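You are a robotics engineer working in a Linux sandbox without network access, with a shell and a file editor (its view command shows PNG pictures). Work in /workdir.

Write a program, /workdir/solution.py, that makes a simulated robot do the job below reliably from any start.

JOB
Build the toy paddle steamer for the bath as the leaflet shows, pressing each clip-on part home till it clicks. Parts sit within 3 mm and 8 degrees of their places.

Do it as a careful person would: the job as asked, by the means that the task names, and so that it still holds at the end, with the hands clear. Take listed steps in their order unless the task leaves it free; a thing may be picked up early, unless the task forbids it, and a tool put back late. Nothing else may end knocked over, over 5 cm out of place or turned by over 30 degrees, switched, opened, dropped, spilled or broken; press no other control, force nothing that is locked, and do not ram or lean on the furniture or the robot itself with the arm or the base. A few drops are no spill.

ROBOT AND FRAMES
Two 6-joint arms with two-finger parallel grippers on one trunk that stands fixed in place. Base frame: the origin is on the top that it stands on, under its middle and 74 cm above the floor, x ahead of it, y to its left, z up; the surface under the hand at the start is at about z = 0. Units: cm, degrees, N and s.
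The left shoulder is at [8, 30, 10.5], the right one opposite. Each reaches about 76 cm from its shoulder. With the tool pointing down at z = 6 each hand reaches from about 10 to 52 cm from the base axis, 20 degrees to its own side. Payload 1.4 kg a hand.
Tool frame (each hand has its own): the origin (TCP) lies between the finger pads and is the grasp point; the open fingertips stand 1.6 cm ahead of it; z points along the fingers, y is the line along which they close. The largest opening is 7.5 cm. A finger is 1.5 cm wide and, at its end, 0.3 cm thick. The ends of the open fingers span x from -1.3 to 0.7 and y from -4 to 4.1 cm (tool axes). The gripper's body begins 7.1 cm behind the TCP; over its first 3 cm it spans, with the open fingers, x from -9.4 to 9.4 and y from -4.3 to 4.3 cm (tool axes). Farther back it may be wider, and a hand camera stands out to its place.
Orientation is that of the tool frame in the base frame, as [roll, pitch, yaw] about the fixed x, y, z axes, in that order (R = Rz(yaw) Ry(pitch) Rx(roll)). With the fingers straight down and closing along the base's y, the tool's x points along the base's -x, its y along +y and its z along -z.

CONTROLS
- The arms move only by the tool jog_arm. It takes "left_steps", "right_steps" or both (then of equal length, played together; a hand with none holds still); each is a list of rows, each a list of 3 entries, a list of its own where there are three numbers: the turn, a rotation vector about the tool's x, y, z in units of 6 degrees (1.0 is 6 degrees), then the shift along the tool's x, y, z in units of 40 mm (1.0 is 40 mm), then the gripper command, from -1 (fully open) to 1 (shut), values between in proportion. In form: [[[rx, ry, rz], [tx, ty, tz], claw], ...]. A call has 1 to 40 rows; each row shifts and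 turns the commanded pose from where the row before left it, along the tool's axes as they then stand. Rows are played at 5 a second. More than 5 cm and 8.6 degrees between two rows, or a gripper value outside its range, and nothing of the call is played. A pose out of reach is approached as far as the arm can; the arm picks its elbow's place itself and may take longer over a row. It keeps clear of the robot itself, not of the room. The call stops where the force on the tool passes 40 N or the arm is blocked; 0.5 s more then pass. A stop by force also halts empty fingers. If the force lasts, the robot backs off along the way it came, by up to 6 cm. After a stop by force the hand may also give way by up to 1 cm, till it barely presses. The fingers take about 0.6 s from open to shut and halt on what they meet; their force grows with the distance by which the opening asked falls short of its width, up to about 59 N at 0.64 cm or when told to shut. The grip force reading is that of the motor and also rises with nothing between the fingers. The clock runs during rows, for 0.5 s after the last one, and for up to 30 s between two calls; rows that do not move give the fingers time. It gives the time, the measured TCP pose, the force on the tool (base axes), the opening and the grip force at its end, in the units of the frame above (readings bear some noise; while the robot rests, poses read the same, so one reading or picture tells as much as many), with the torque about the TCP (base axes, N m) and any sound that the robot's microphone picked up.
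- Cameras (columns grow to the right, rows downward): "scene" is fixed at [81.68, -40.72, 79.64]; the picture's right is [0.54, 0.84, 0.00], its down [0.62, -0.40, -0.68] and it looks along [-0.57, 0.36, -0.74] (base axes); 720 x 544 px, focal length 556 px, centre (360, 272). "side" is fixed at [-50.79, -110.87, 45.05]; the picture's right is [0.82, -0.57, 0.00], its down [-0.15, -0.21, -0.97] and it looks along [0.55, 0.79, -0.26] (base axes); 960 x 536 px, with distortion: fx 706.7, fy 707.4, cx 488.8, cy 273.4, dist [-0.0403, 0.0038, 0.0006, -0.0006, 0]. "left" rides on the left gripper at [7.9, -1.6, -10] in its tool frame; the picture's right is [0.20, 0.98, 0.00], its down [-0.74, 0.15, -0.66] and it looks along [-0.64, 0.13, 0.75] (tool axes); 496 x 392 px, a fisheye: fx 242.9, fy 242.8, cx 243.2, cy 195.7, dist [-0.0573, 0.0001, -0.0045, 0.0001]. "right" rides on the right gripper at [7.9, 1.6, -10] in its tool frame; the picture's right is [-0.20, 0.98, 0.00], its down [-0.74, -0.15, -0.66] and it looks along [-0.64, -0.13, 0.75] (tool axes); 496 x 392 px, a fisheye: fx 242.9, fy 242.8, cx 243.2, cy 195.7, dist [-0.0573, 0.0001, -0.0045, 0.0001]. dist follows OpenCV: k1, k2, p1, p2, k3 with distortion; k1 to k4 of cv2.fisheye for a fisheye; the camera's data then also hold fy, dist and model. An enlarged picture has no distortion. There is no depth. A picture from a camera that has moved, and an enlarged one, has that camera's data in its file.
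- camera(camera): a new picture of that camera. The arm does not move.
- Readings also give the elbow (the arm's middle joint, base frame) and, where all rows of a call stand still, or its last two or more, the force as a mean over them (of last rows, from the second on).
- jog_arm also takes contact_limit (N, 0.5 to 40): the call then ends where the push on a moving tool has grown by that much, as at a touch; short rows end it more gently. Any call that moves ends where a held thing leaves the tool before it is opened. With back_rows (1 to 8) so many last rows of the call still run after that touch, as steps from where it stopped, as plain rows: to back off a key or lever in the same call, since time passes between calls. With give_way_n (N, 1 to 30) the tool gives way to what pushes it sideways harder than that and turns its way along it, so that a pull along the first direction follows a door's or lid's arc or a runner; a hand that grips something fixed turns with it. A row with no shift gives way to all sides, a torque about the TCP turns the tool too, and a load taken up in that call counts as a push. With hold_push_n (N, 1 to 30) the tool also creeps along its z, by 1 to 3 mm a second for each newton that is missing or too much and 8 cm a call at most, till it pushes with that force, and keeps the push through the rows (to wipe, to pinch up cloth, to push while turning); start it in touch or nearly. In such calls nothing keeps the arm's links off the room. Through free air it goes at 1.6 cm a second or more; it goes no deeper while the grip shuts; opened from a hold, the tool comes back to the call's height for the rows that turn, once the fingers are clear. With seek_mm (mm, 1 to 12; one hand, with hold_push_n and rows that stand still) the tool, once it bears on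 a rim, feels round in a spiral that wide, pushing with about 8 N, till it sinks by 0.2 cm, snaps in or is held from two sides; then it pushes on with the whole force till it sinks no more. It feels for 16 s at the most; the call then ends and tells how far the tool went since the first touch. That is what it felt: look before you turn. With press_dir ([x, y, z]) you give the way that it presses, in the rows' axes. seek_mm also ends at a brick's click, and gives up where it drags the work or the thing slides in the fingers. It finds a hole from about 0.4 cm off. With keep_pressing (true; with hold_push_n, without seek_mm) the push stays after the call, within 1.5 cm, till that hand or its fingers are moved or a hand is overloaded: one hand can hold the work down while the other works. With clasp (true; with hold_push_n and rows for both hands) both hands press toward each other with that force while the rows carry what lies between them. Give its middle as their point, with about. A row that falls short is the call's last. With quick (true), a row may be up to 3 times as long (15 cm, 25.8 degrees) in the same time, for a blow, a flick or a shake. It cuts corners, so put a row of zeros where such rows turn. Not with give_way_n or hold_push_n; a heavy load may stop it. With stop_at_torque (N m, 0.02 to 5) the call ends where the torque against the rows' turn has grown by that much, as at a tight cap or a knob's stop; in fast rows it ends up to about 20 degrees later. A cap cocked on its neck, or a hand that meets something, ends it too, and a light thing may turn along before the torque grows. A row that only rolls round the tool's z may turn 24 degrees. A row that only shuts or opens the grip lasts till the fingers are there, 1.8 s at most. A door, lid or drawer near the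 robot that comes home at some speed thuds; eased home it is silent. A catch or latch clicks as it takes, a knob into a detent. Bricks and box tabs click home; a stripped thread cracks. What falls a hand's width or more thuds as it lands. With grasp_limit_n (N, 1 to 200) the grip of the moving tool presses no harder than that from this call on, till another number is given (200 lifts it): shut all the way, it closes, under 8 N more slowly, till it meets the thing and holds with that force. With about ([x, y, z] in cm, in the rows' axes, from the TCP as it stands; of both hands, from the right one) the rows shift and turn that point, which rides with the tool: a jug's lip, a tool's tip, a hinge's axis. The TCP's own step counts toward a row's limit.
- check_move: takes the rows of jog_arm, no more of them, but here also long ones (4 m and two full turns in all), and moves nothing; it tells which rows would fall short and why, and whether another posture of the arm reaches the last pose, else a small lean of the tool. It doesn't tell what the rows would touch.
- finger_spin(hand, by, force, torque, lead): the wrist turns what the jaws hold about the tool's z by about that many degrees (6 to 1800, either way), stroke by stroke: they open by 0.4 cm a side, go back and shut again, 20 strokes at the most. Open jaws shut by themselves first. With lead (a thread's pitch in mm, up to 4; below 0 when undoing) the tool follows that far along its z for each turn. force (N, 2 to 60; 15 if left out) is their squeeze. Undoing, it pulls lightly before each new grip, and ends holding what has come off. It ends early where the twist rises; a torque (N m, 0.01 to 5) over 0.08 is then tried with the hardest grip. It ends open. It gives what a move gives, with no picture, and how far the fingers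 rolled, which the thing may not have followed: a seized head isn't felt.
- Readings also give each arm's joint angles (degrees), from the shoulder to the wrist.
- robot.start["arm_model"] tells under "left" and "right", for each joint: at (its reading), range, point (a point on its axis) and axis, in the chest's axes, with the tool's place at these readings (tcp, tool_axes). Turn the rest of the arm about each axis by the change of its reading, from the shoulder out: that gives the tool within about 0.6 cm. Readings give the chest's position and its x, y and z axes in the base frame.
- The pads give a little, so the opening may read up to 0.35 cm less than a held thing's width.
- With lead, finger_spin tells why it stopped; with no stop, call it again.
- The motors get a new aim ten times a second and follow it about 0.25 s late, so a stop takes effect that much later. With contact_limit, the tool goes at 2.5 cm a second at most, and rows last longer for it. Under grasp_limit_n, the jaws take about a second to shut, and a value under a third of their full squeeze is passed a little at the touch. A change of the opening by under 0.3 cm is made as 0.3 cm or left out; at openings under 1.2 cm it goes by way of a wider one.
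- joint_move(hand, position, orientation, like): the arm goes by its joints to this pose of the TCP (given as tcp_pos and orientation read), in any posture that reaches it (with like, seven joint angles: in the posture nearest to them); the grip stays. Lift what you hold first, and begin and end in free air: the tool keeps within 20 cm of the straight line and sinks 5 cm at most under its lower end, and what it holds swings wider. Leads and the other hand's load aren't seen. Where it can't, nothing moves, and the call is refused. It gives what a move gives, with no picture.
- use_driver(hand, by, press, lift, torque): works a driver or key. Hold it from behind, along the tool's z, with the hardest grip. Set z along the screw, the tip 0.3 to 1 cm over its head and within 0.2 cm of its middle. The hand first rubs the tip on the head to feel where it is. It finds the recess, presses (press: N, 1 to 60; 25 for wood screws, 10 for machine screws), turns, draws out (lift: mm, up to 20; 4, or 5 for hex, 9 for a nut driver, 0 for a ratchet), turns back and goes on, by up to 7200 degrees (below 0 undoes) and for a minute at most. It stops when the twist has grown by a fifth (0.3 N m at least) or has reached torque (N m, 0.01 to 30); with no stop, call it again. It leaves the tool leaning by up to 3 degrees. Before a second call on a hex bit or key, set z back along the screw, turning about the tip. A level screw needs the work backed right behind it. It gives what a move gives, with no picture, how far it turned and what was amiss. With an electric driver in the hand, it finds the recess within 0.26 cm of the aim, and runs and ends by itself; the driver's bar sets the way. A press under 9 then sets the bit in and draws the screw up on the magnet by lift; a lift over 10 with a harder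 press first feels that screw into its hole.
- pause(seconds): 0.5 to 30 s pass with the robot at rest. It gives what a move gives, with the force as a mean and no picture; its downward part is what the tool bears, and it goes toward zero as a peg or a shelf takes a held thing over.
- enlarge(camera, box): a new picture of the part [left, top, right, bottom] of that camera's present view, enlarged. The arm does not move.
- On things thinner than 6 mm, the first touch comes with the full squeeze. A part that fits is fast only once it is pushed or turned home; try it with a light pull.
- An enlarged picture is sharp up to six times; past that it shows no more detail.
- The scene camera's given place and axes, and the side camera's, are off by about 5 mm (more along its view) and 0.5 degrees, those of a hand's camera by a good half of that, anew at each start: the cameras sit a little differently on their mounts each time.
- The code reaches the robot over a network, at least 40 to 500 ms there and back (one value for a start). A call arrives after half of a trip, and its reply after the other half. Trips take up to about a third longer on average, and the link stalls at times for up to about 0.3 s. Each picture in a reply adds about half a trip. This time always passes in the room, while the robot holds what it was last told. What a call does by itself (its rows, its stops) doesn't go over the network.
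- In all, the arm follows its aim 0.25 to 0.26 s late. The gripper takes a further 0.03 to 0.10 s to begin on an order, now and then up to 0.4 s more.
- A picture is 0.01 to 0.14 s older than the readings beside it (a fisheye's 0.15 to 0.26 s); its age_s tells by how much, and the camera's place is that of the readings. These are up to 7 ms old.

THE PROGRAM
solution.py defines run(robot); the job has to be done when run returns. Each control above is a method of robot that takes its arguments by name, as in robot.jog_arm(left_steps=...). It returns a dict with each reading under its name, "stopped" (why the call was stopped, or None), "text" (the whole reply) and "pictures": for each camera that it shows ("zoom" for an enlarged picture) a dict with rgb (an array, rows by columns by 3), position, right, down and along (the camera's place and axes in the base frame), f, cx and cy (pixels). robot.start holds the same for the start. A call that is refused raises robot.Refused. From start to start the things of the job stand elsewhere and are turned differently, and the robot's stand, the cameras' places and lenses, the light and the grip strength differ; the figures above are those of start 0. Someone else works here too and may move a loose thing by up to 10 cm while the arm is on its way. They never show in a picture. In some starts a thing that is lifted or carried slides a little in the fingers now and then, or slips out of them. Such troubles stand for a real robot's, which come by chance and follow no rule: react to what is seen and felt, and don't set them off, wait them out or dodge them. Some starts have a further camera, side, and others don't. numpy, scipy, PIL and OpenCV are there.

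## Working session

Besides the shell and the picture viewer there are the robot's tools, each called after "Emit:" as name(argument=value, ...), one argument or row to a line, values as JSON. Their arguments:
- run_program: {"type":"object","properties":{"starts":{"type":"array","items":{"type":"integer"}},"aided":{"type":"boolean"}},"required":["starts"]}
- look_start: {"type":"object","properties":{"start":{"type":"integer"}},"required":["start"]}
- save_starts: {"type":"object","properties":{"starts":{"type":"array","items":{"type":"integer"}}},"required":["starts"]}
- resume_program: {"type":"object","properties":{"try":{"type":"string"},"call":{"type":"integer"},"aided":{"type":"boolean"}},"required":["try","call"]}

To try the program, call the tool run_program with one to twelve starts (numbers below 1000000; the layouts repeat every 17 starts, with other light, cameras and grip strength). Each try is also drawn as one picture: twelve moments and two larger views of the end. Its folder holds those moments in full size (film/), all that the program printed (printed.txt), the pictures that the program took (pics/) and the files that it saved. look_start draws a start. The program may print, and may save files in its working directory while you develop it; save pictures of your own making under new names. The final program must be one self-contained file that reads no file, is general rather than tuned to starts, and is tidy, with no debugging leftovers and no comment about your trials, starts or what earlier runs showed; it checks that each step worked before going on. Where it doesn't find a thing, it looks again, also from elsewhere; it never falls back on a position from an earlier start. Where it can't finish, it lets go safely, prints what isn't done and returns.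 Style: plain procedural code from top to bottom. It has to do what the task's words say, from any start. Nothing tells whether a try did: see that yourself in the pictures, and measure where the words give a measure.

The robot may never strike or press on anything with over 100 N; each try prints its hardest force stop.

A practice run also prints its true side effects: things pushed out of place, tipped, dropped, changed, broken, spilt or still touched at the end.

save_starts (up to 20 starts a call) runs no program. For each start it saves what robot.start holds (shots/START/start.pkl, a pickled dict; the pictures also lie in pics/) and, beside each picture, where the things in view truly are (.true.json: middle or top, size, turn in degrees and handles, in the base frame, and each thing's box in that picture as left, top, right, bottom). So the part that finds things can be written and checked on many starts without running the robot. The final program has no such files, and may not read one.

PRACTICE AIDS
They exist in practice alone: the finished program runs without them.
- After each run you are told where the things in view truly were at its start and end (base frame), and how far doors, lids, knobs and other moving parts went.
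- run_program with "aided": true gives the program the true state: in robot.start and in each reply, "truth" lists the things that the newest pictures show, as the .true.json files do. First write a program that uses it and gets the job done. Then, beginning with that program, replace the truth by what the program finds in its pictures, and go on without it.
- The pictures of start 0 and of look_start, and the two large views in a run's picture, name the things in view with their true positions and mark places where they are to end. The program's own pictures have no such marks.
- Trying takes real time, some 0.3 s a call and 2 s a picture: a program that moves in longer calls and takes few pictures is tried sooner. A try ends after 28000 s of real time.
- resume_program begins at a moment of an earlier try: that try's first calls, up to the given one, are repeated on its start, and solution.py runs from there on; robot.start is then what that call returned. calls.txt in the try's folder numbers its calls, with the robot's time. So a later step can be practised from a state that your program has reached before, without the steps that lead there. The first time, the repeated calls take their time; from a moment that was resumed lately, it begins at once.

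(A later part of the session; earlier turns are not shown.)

View /workdir/v/s.jpg

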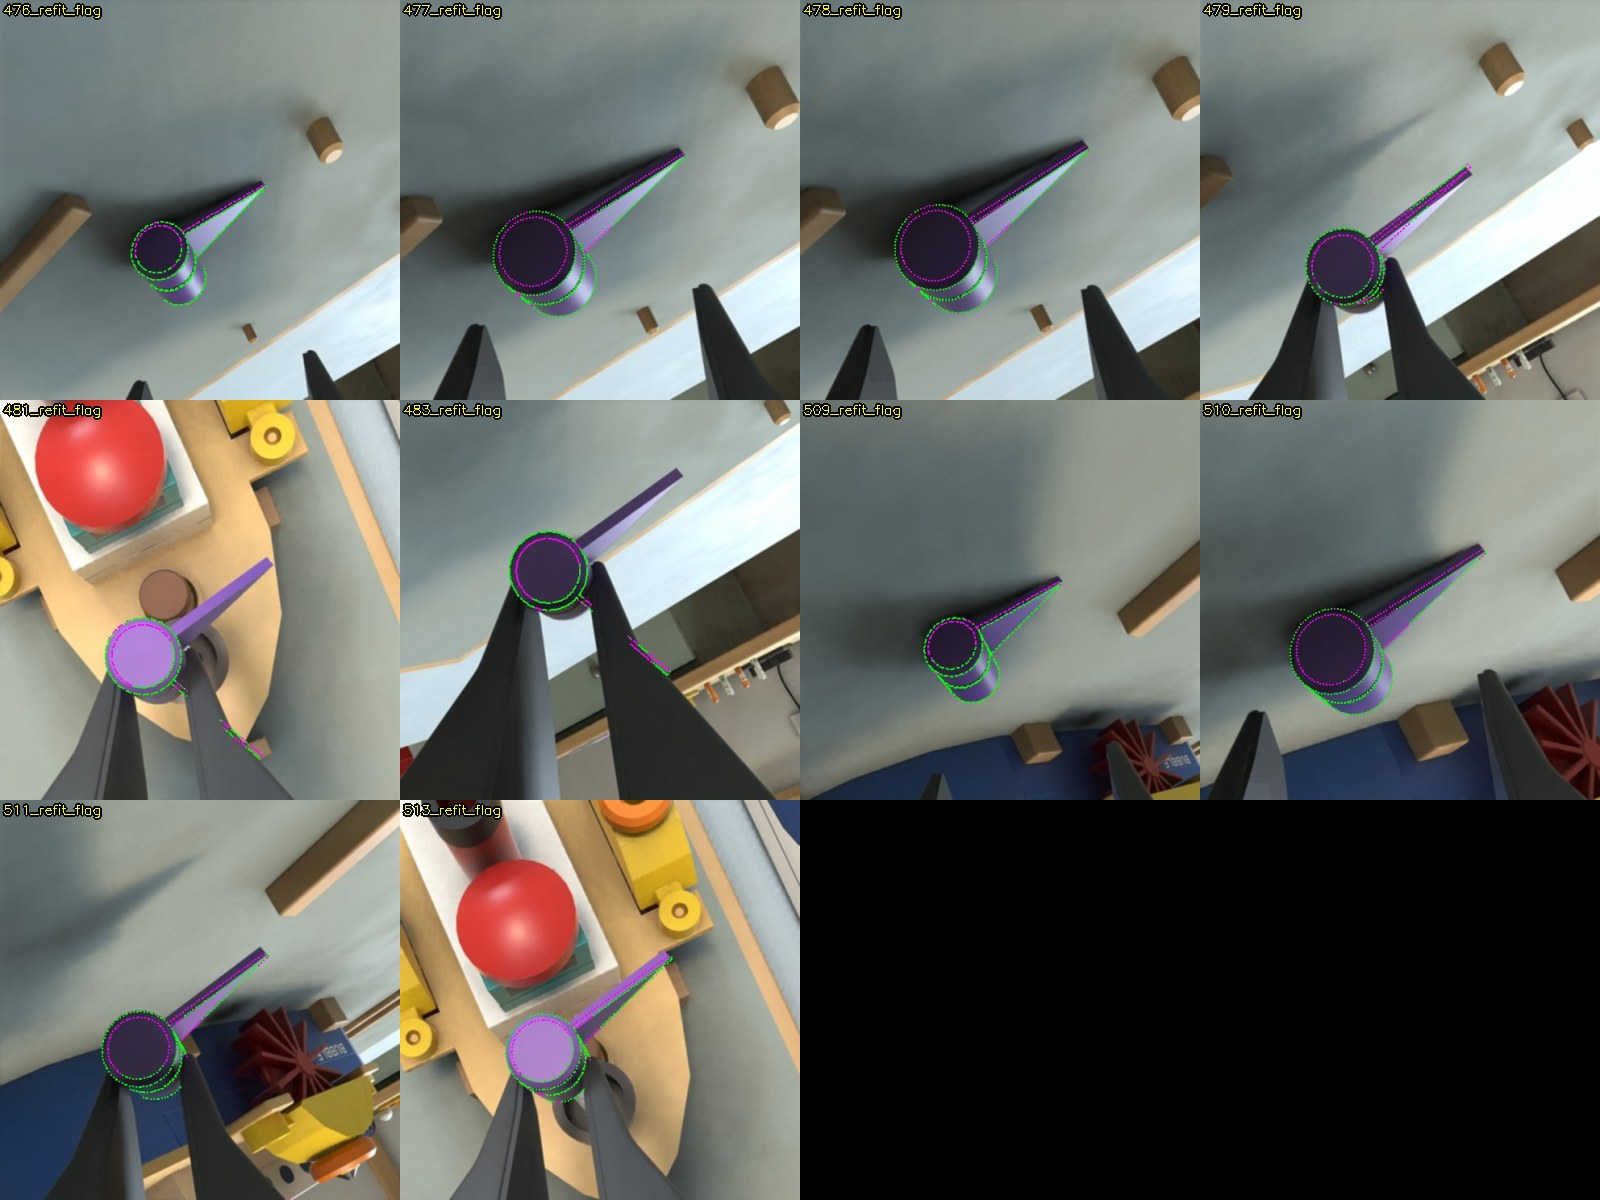

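```bash
cd /workdir && wc -l p/*.py && cat p/00_head.py p/40_arm.py p/45_room.py
```

```text
    95 p/00_head.py
   108 p/10_mesh.py
   160 p/20_shapes.py
    29 p/25_parts.py
   202 p/30_fit.py
   200 p/35_search.py
   167 p/40_arm.py
   188 p/45_room.py
   173 p/50_look.py
   309 p/55_survey.py
   228 p/60_grasp.py
   129 p/63_close.py
   221 p/65_hold.py
   229 p/70_seat.py
    56 p/75_drag.py
   158 p/80_job.py
    81 p/85_dev.py
    15 p/90_run.py
  2748 total
"""Builds the toy paddle steamer with two arms, guided by models of its parts that are fitted to camera pictures.

Lengths are in cm and angles in degrees. A pose is a 4x4 matrix. The boat's frame has x toward the bow and z up.
"""
import os
import time
from functools import cache

for _name in ("OPENBLAS_NUM_THREADS", "OMP_NUM_THREADS"):
    os.environ.setdefault(_name, "1")

import cv2
import numpy as np
from scipy.spatial import ConvexHull
from scipy.spatial.transform import Rotation

cv2.setNumThreads(1)


# ---------------------------------------------------------------- poses

def rx(a):
    c, s = np.cos(np.radians(a)), np.sin(np.radians(a))
    return np.array([[1, 0, 0], [0, c, -s], [0, s, c]])


def ry(a):
    c, s = np.cos(np.radians(a)), np.sin(np.radians(a))
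    return np.array([[c, 0, s], [0, 1, 0], [-s, 0, c]])


def rz(a):
    c, s = np.cos(np.radians(a)), np.sin(np.radians(a))
    return np.array([[c, -s, 0], [s, c, 0], [0, 0, 1]])


def pose(R=None, p=(0, 0, 0)):
    T = np.eye(4)
    if R is not None:
        T[:3, :3] = R
    T[:3, 3] = p
    return T


def shift(x, y, z):
    return pose(None, (x, y, z))


def inv(T):
    return pose(T[:3, :3].T, -T[:3, :3].T @ T[:3, 3])


def apply(T, points):
    return np.asarray(points, float) @ T[:3, :3].T + T[:3, 3]


def rot(vector):
    return Rotation.from_rotvec(vector).as_matrix()


def rotvec(R):
    return Rotation.from_matrix(R).as_rotvec()


def angle(R):
    return np.degrees(np.arccos(np.clip((np.trace(R[:3, :3]) - 1) / 2, -1, 1)))


def norm(v):
    return np.linalg.norm(v, axis=-1)


def unit(v):
    return np.asarray(v, float) / np.maximum(norm(v), 1e-12)[..., None]


def turn_between(a, b):
    """The smallest rotation that takes direction a to direction b."""
    axis = np.cross(a, b)
    if norm(axis) < 1e-9:
        return np.eye(3) if np.dot(a, b) > 0 else rot(np.pi * unit(np.cross(a, [0.6, 0.7, 0.4])))
    return rot(unit(axis) * np.arctan2(norm(axis), np.dot(a, b)))


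def nudge(T, d, pivot):
    """T turned by the rotation vector d[:3] about the point pivot, and shifted by d[3:]."""
    R = rot(d[:3])
    return pose(R, pivot - R @ pivot + d[3:]) @ T


def difference(T, T0, local):
    """The turn and the shift of the body's point local that lead from T0 to T."""
    return np.r_[rotvec(T[:3, :3] @ T0[:3, :3].T), apply(T, local) - apply(T0, local)]


# ---------------------------------------------------------------- the arms

# A posture holds the angles of the base, shoulder and elbow and of the wrist's pitch, sway and roll.
SIDE = dict(left=1, right=-1)
LOWEST = np.array([-140, -80, -70, -87, -87, -117])
HIGHEST = np.array([140, 115, 82, 87, 87, 117])
LINKS = np.array([(0, 0, 0), (2, 0, 0), (0, 0, 26.4), (24.5, 0, 6), (7.4, 0, 0), (0, 0, 0)])
AXES = (2, 1, 1, 1, 2, 0)
TOOL = pose(ry(90), (16.63, 0, -4.4))
WIDEST = 7.5

# The errors of an arm's readings: joint offsets, the shoulder's pose, a part that passes as the arm moves on,
# and the pose of the camera's mount about the fingertips. Turns are in radians.
OFFSETS, FOOT, PASSING, MOUNT = (slice(k, k + 6) for k in range(0, 24, 6))
DOUBT = np.r_[[0.04] * 6, [0.01] * 3, 2.5, 2.5, 0.2, [0.0035] * 3, [0.11] * 3, [0.006] * 3, [0.05] * 3]


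def chain(q):
    """The frames of the six joints and of the tool, seen from the shoulder, for one posture or many."""
    q, T, frames = np.radians(q), HERE, []
    for j, axis in enumerate(AXES):
        a, b = (axis + 1) % 3, (axis + 2) % 3
        M = np.zeros(q.shape[:-1] + (4, 4)) + pose(None, LINKS[j])
        M[..., a, a] = M[..., b, b] = np.cos(q[..., j])
        M[..., b, a] = np.sin(q[..., j])
        M[..., a, b] = -M[..., b, a]
        T = T @ M
        frames.append(T)
    return np.stack(frames + [T @ TOOL], -3)


def solve(T):
    """The postures that put the tool at the poses T, seen from the shoulder; they pass a limit where none does."""
    R = T[..., :3, :3] @ TOOL[:3, :3].T
    x, y, z = np.moveaxis(T[..., :3, 3] - R @ TOOL[:3, 3], -1, 0)
    base = np.arctan2(y, x)
    c, s = np.cos(base)[..., None], np.sin(base)[..., None]
    ahead, aside = c * R[..., 0, :] + s * R[..., 1, :], c * R[..., 1, :] - s * R[..., 0, :]
    pitch = np.arctan2(-R[..., 2, 0], ahead[..., 0])
    u, v = np.hypot(x, y) - LINKS[1, 0] - LINKS[4, 0] * np.cos(pitch), z + LINKS[4, 0] * np.sin(pitch)
    upper, lower, far = norm(LINKS[2]), norm(LINKS[3]), np.hypot(u, v)
    shoulder = np.arctan2(u, v) - np.arccos(np.clip((upper ** 2 + far ** 2 - lower ** 2) / (2 * upper * far), -1, 1))
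    forearm = (np.arctan2(upper * np.cos(shoulder) - v, u - upper * np.sin(shoulder))
               + np.arctan2(LINKS[3, 2], LINKS[3, 0]))
    return np.degrees(np.stack([base, shoulder, forearm - shoulder, pitch - forearm,
                                np.arcsin(np.clip(aside[..., 0], -1, 1)),
                                np.arctan2(-aside[..., 2], aside[..., 1])], -1))


def own_side(arm, q):
    """A posture of the left arm, mirrored if the arm is the right one."""
    return q * np.array([SIDE[arm["hand"]], 1, 1, 1, SIDE[arm["hand"]], SIDE[arm["hand"]]], float)


def leeway(q):
    """How far the postures lie inside the joints' limits."""
    return np.minimum(q - LOWEST, HIGHEST - q).min(-1)


def slip(d):
    return pose(rot(d[:3]), d[3:])


def tool_reading(hand, reply):
    R = Rotation.from_euler("xyz", reply[hand + "_orientation"], degrees=True).as_matrix()
    return pose(R, reply[hand + "_tcp_pos"])


def make_arm(world, robot, hand):
    lens = robot.start["pictures"][hand]
    arm = dict(world=world, robot=robot, hand=hand, shoulder=shift(6, 30 * SIDE[hand], 10.5), errors=np.zeros(24),
               doubt=np.diag(DOUBT ** 2), lens=lens, held=None, located=False, adrift=False, opening=WIDEST,
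               camera=inv(tool_reading(hand, robot.start)) @ given_camera(lens))
    read(arm, robot.start)
    arm["aim"] = arm["q"]
    return arm


def read(arm, reply):
    """Takes in the readings of a reply."""
    hand = arm["hand"]
    q = solve(inv(arm["shoulder"]) @ tool_reading(hand, reply))
    keep = np.ones(24)
    keep[PASSING] = np.exp(-norm(q - arm.get("q", q)) / 10)
    arm["errors"] = arm["errors"] * keep
    arm["doubt"] = arm["doubt"] * np.outer(keep, keep) + np.diag((1 - keep ** 2) * DOUBT ** 2)
    arm.update(q=q, gap=reply[hand + "_finger_gap"], force=np.array(reply[hand + "_wrist_force"]), reply=reply,
               moved=True)
    for sound in ("snap", "pop"):
        arm["world"][sound] += sound in str(reply.get("heard"))


def frames_of(arm, q=None, errors=None):
    """Where the joints and the tool truly are, at the present posture or at others."""
    errors = arm["errors"] if errors is None else errors
    frames = arm["shoulder"] @ slip(errors[FOOT]) @ chain((arm["q"] if q is None else q) + np.degrees(errors[OFFSETS]))
    frames[..., 6, :, :] = frames[..., 6, :, :] @ slip(errors[PASSING])
    return frames


def tool(arm, q=None):
    return frames_of(arm, q)[..., 6, :, :]


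def mount(arm, errors=None):
    """The camera's pose in the tool's frame."""
    return slip((arm["errors"] if errors is None else errors)[MOUNT]) @ arm["camera"]


def posture(arm, T):
    """The joint readings at which the tool truly is at the poses T."""
    errors = arm["errors"]
    return (solve(inv(arm["shoulder"] @ slip(errors[FOOT])) @ T @ inv(slip(errors[PASSING])))
            - np.degrees(errors[OFFSETS]))


def jacobian(arm, point, q=None):
    """How a point that rides with the tool moves, in cm for each radian of each joint."""
    frames = frames_of(arm, q)[..., :6, :, :]
    axes = np.stack([frames[..., j, :3, axis] for j, axis in enumerate(AXES)], -2)
    return np.swapaxes(np.cross(axes, point[..., None, :] - frames[..., :3, 3]), -1, -2)


def between(a, b, cm, degrees):
    """Postures from just after a up to b, so close that the tool shifts and turns by no more than this."""
    T = chain(np.linspace(a, b, 9))[:, 6]
    turn = np.degrees(norm(rotvec(np.swapaxes(T[:-1, :3, :3], 1, 2) @ T[1:, :3, :3])))
    count = int(np.ceil(8.2 * max(norm(np.diff(T[:, :3, 3], axis=0)).max() / cm, turn.max() / degrees, 0.01)))
    return np.linspace(a, b, count + 1)[1:]


def rows_for(path, opening):
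    """The rows that lead the tool from the first posture through the others."""
    T = chain(np.array(path))[:, 6]
    return [[(np.degrees(rotvec(D[:3, :3])) / 6).tolist(), (D[:3, 3] / 4).tolist(), 1 - 2 * opening / WIDEST]
            for D in (inv(a) @ b for a, b in zip(T, T[1:]))]


def jog(arm, postures, opening=None, cm=4.0, degrees=8.0, rest=1, **options):
    """Leads the arm's command through the postures, then holds it for rest rows. Tells whether it got there."""
    arm["opening"] = arm["opening"] if opening is None else float(np.clip(opening, 0, WIDEST))
    path = [arm["aim"]]
    for q in postures:
        path.extend(between(path[-1], np.clip(q, LOWEST, HIGHEST), cm, degrees))
    rows = rows_for(path + [path[-1]] * rest, arm["opening"])
    for k in range(0, len(rows), 40):
        read(arm, arm["robot"].jog_arm(**{arm["hand"] + "_steps": rows[k:k + 40]}, **options))
        if arm["reply"]["stopped"] or "out of reach" in arm["reply"]["text"]:
            arm.update(aim=arm["q"], adrift=True)
            return False
    arm["aim"] = path[-1]
    return True


def steady(arm):
    """Sends the arm to the pose that it is meant to have, since a move that is cut short leaves its command unknown."""
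    q = np.clip(arm["aim"], LOWEST + 1, HIGHEST - 1)
    T = arm["shoulder"] @ chain(q)[6]
    turn = Rotation.from_matrix(T[:3, :3]).as_euler("xyz", degrees=True)
    try:
        read(arm, arm["robot"].joint_move(hand=arm["hand"], position=T[:3, 3].tolist(), orientation=turn.tolist(),
                                          like=list(arm["reply"][arm["hand"] + "_joint angles"])))
    except arm["robot"].Refused:
        return
    arm.update(aim=arm["q"] if arm["reply"]["stopped"] else q, adrift=bool(arm["reply"]["stopped"]))


# ---------------------------------------------------------------- keeping clear of things

CELL = 0.2
RINGS = np.array([0, 1, 2, 3, 5, 7, 9, 11, 14, 17, 20, 25, 32])
CORNER, CELLS = np.array([-30.0, -85.0]), (525, 850)


@cache
def skin(kind):
    """Points close together all over a shape, but for the board's great flat faces."""
    shape, chance = SHAPES[kind], np.random.default_rng(0)
    faces = np.repeat(shape["F"], np.ceil(shape["area"] * (shape["area"] < 300) / 0.007).astype(int), 0)
    points = (shape["V"][faces] * chance.dirichlet([1, 1, 1], len(faces))[:, :, None]).sum(1)
    return chance.permutation(np.vstack([points, shape["V"]]))


def cells(corner, shape, points):
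    ij = np.clip(((points[..., :2] - corner) / CELL).astype(int), 0, np.array(shape[:2]) - 1)
    return ij[..., 0], ij[..., 1]


def pile(corner, heights, points):
    np.maximum.at(heights, cells(corner, heights.shape, points), points[:, 2].astype(np.float32))


def make_field(corner, heights):
    """For each cell of a height map, the greatest heights within rings of growing size."""
    layers = [heights]
    for k in range(1, RINGS[-1] + 1):
        heights = cv2.dilate(heights, cv2.getStructuringElement(cv2.MORPH_CROSS if k % 2 else cv2.MORPH_RECT, (3, 3)))
        if k in RINGS:
            layers.append(heights)
    return dict(corner=corner, layers=np.stack(layers, -1))


def clearance(field, centres, radii):
    """The least gap between each set of balls and the things of the field."""
    above = centres[..., 2:].astype(np.float32) - field["layers"][cells(field["corner"], field["layers"].shape, centres)]
    across = (np.r_[0, RINGS[:-1] + 0.5] * CELL).astype(np.float32)
    distance = np.sqrt((np.maximum(above, 0) ** 2 + across ** 2).min(-1)) + np.minimum(above[..., 0], 0)
    return (np.minimum(distance, RINGS[-1] * CELL) - radii).min(-1)


def fixed_heights(world):
    """The height map of the table with the board, the leaflet's stand and the robot's own feet."""
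    boat, xy = world["boat"], CORNER + CELL * (np.moveaxis(np.indices(CELLS), 0, -1) + 0.5)
    x, y = np.moveaxis((xy - boat[:2, 3]) @ boat[:2, :2], -1, 0)
    low, high = SHAPES["board"]["V"].min(0), SHAPES["board"]["V"].max(0)
    heights = np.where((x > low[0]) & (x < high[0]) & (y > low[1]) & (y < high[1]), BOARD_TOP, 0).astype(np.float32)
    pile(CORNER, heights, apply(boat, skin("board")))
    leaflet = (np.abs(x + 0.5) < 22) & (y > 11.1)
    heights[leaflet] = np.minimum(1.75 * (y[leaflet] - 11), 28)
    left, right = (frames_of(arm)[0, :2, 3] for arm in world["arms"].values())
    across = unit(left - right)
    xy = (xy - (left + right) / 2) @ np.array([(across[1], -across[0]), across]).T + (6, 0)
    for side in SIDE.values():
        heights[(np.abs(xy - (6, 30 * side)) < (4.2, 10.2)).all(-1)] = 2
        heights[norm(xy - (6, 30 * side)) < 6.5] = 14
    heights[norm(xy) < 6.5] = 5
    heights[(np.abs(xy + (10, 0)) < (13.5, 3.5)).all(-1)] = 99
    return heights


def room(world, without=None, step=None):
    """The field of all that stands on the table, but for one part; with a step, as it will be when that is due."""
    heights = world["ground"].copy()
    earlier = LEAFLET[:LEAFLET.index(step)] if step else []
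    for kind, T in ([(s["kind"], seat_of(world, s)) for s in earlier]
                    + [(part["kind"], part["T"]) for part in world["parts"] if part is not without]):
        if T is not None:
            pile(CORNER, heights, apply(T, skin(kind)))
    return make_field(CORNER, heights)


def own_field(kind, T, floor):
    """The field of one part alone, on a floor of this height."""
    reach = SHAPES[kind]["radius"] + 7
    corner = apply(T, SHAPES[kind]["middle"])[:2] - reach
    heights = np.full((int(2 * reach / CELL),) * 2, floor, np.float32)
    pile(corner, heights, apply(T, skin(kind)))
    return make_field(corner, heights)


def hand_balls():
    """Balls that fill the hand, fingertips first: x, y, z, radius and the share of the opening that they move by."""
    balls = []
    for below in (0.12, 0.45, 0.85, 1.35, 2.0, 2.8, 3.7, 4.8, 6.0, 7.2):
        z = FINGER[0, 0] - below
        back, front, inner, outer = (np.interp(-z, -FINGER[:, 0], column) for column in FINGER[:, 1:].T)
        r = (outer - inner) / 2
        for x in np.linspace(back + r, front - r, int(np.clip((front - back) / (4 * r) + 1.5, 4, 5))):
            balls += [(x, side * (inner + r), z, r, side / 2) for side in (1, -1)]
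    balls += [(-8.9, side * 1.3, -6.6, 1.2, side / 2) for side in (1, -1)]
    balls += [(x, y, -7.7, 1.8, 0) for x in (-8.3, -5.5, -2.7, 0.1) for y in (-3, -1, 1, 3)]
    balls += [(-4.4, 0, z, 3.6, 0) for z in (-11, -14.5)]
    balls += [(x, y, z, r, 0) for x, z, r in ((8.8, -11.2, 2.1), (5.5, -12.5, 1.2), (2, -12.5, 1.2)) for y in (-1.5, 1.5)]
    return np.array(balls)


HAND = hand_balls()


def hand_clearance(field, T, opening, balls=HAND):
    """The clearance of the hand at each of the poses T."""
    if len(T) > 1000:
        halves = zip(np.array_split(T, 2), np.array_split(np.broadcast_to(opening, len(T)), 2))
        return np.concatenate([hand_clearance(field, *half, balls) for half in halves])
    local = balls[:, :3] + np.multiply.outer(np.multiply.outer(opening, balls[:, 4]), [0, 1, 0])
    return clearance(field, local @ np.swapaxes(T[:, :3, :3], 1, 2) + T[:, None, :3, 3], balls[:, 3])


def arm_clearance(field, frames):
    """The clearance of the forearm and wrist from the field, and of the hand from its own upper arm."""
    shoulder, elbow, wrist, hand = (frames[:, j, None, :3, 3] for j in (1, 2, 3, 4))
    balls = np.concatenate([elbow + np.linspace(0, 1, 5)[:, None] * (wrist - elbow), hand], 1)
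    T = frames[:, 6]
    ends = np.array([(9, 0, -11), (0, 0, 0), (-8, 0, -7)]) @ np.swapaxes(T[:, :3, :3], 1, 2) + T[:, None, :3, 3]
    share = np.clip(((ends - shoulder) * (elbow - shoulder)).sum(-1, keepdims=True) / norm(LINKS[2]) ** 2, 0, 1)
    return np.minimum(clearance(field, balls, 4.8), norm(ends - shoulder - share * (elbow - shoulder)).min(1) - 7)


def clearance_at(arm, field, q, opening):
    """The clearance of the arm and of what it holds, at each of the postures q."""
    frames = frames_of(arm, q)
    T = frames[:, 6]
    gap = np.minimum(hand_clearance(field, T, opening), arm_clearance(field, frames))
    if arm["held"]:
        kind = arm["held"]["kind"]
        points = apply(arm["held"]["grip"], skin(kind)[:int(80 * SHAPES[kind]["radius"])])
        gap = np.minimum(gap, clearance(field, points @ np.swapaxes(T[:, :3, :3], 1, 2) + T[:, None, :3, 3], 0.1))
    return gap


def raised(arm, q, height):
    """A posture near q with the tool higher by about this much; the tool leans outward where it has to."""
    for lean in (0, 1, 2, 3):
        T = shift(0, 0, height) @ tool(arm, q)
        T[:3, :3] = rot(-np.radians(lean * height) * frames_of(arm, q)[1, :3, 1]) @ T[:3, :3]
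        if leeway(posture(arm, T)) > 0:
            return posture(arm, T)
    return q - [0, 1.3 * height, 0, 0, 0, 0]


def clear_way(field, arm, goal, opening, high):
    """The first of some ever higher ways to a posture that keeps clear of everything, else the roomiest."""
    start, width = arm["aim"], arm["gap"] if arm["held"] else max(arm["gap"], opening or 0)
    ends = chain(np.array([start, goal]))[:, 6, :3, 3]
    room_at_ends = clearance_at(arm, field, np.array([start, goal]), width)
    ways = [[goal]] + [[raised(arm, start, a), raised(arm, goal, b), goal] for a, b in
                       ((2, 2), (5, 2), (2, 5), (5, 5), (10, 5), (5, 10), (10, 10), (16, 16))]
    ways += [[raised(arm, start, h), np.r_[start[0], bent, 0, start[5]], np.r_[goal[0], bent, 0, goal[5]],
              raised(arm, goal, h), goal] for bent in ((-15, 15, 45), (0, -10, 45)) for h in (5, 12)]
    tried = []
    for way in ways[8:] if high else ways:
        q = np.vstack([between(a, b, 0.8, 3) for a, b in zip([start] + way, way)])
        away = norm(chain(q)[:, 6, None, :3, 3] - ends)
        needed = np.minimum(1.2 if arm["located"] else 1.5, (room_at_ends - 0.3 + 0.25 * away).min(1))
        tried.append(((clearance_at(arm, field, q, width) - needed).min(), way))
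        if tried[-1][0] >= -0.01:
            break
    note("travel", arm["hand"], goal, len(tried), "short %.2f" % max(t[0] for t in tried))  #DEV
    return max(tried, key=lambda t: t[0])[1]


def travel(world, arm, goal, opening=None):
    """Takes the arm to a posture, by a high way if a low one is barred. Tells whether it got there."""
    for high in (False, True) if leeway(goal) > -1 else ():
        if arm["adrift"]:
            steady(arm)
        if jog(arm, clear_way(room(world, arm["held"]), arm, goal, opening, high), opening):
            return True
        note("TRAVEL CUT SHORT", arm["q"], goal)  #DEV
        jog(arm, [raised(arm, arm["aim"], 3)])
    return False


def allowed(arm, goal):
    """Asks the robot whether the arm may come down to a pose of the tool without meeting the robot itself."""
    q = posture(arm, goal)
    path = [arm["aim"], *between(arm["aim"], raised(arm, q, 12), 10, 25), raised(arm, q, 6), raised(arm, q, 3), q]
    try:
        text = arm["robot"].check_move(**{arm["hand"] + "_steps": rows_for(path, arm["opening"])})["text"]
    except arm["robot"].Refused:
        return True
    note("   allowed?", text)  #DEV
    return f" {len(path) - 1} (row" not in text
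```

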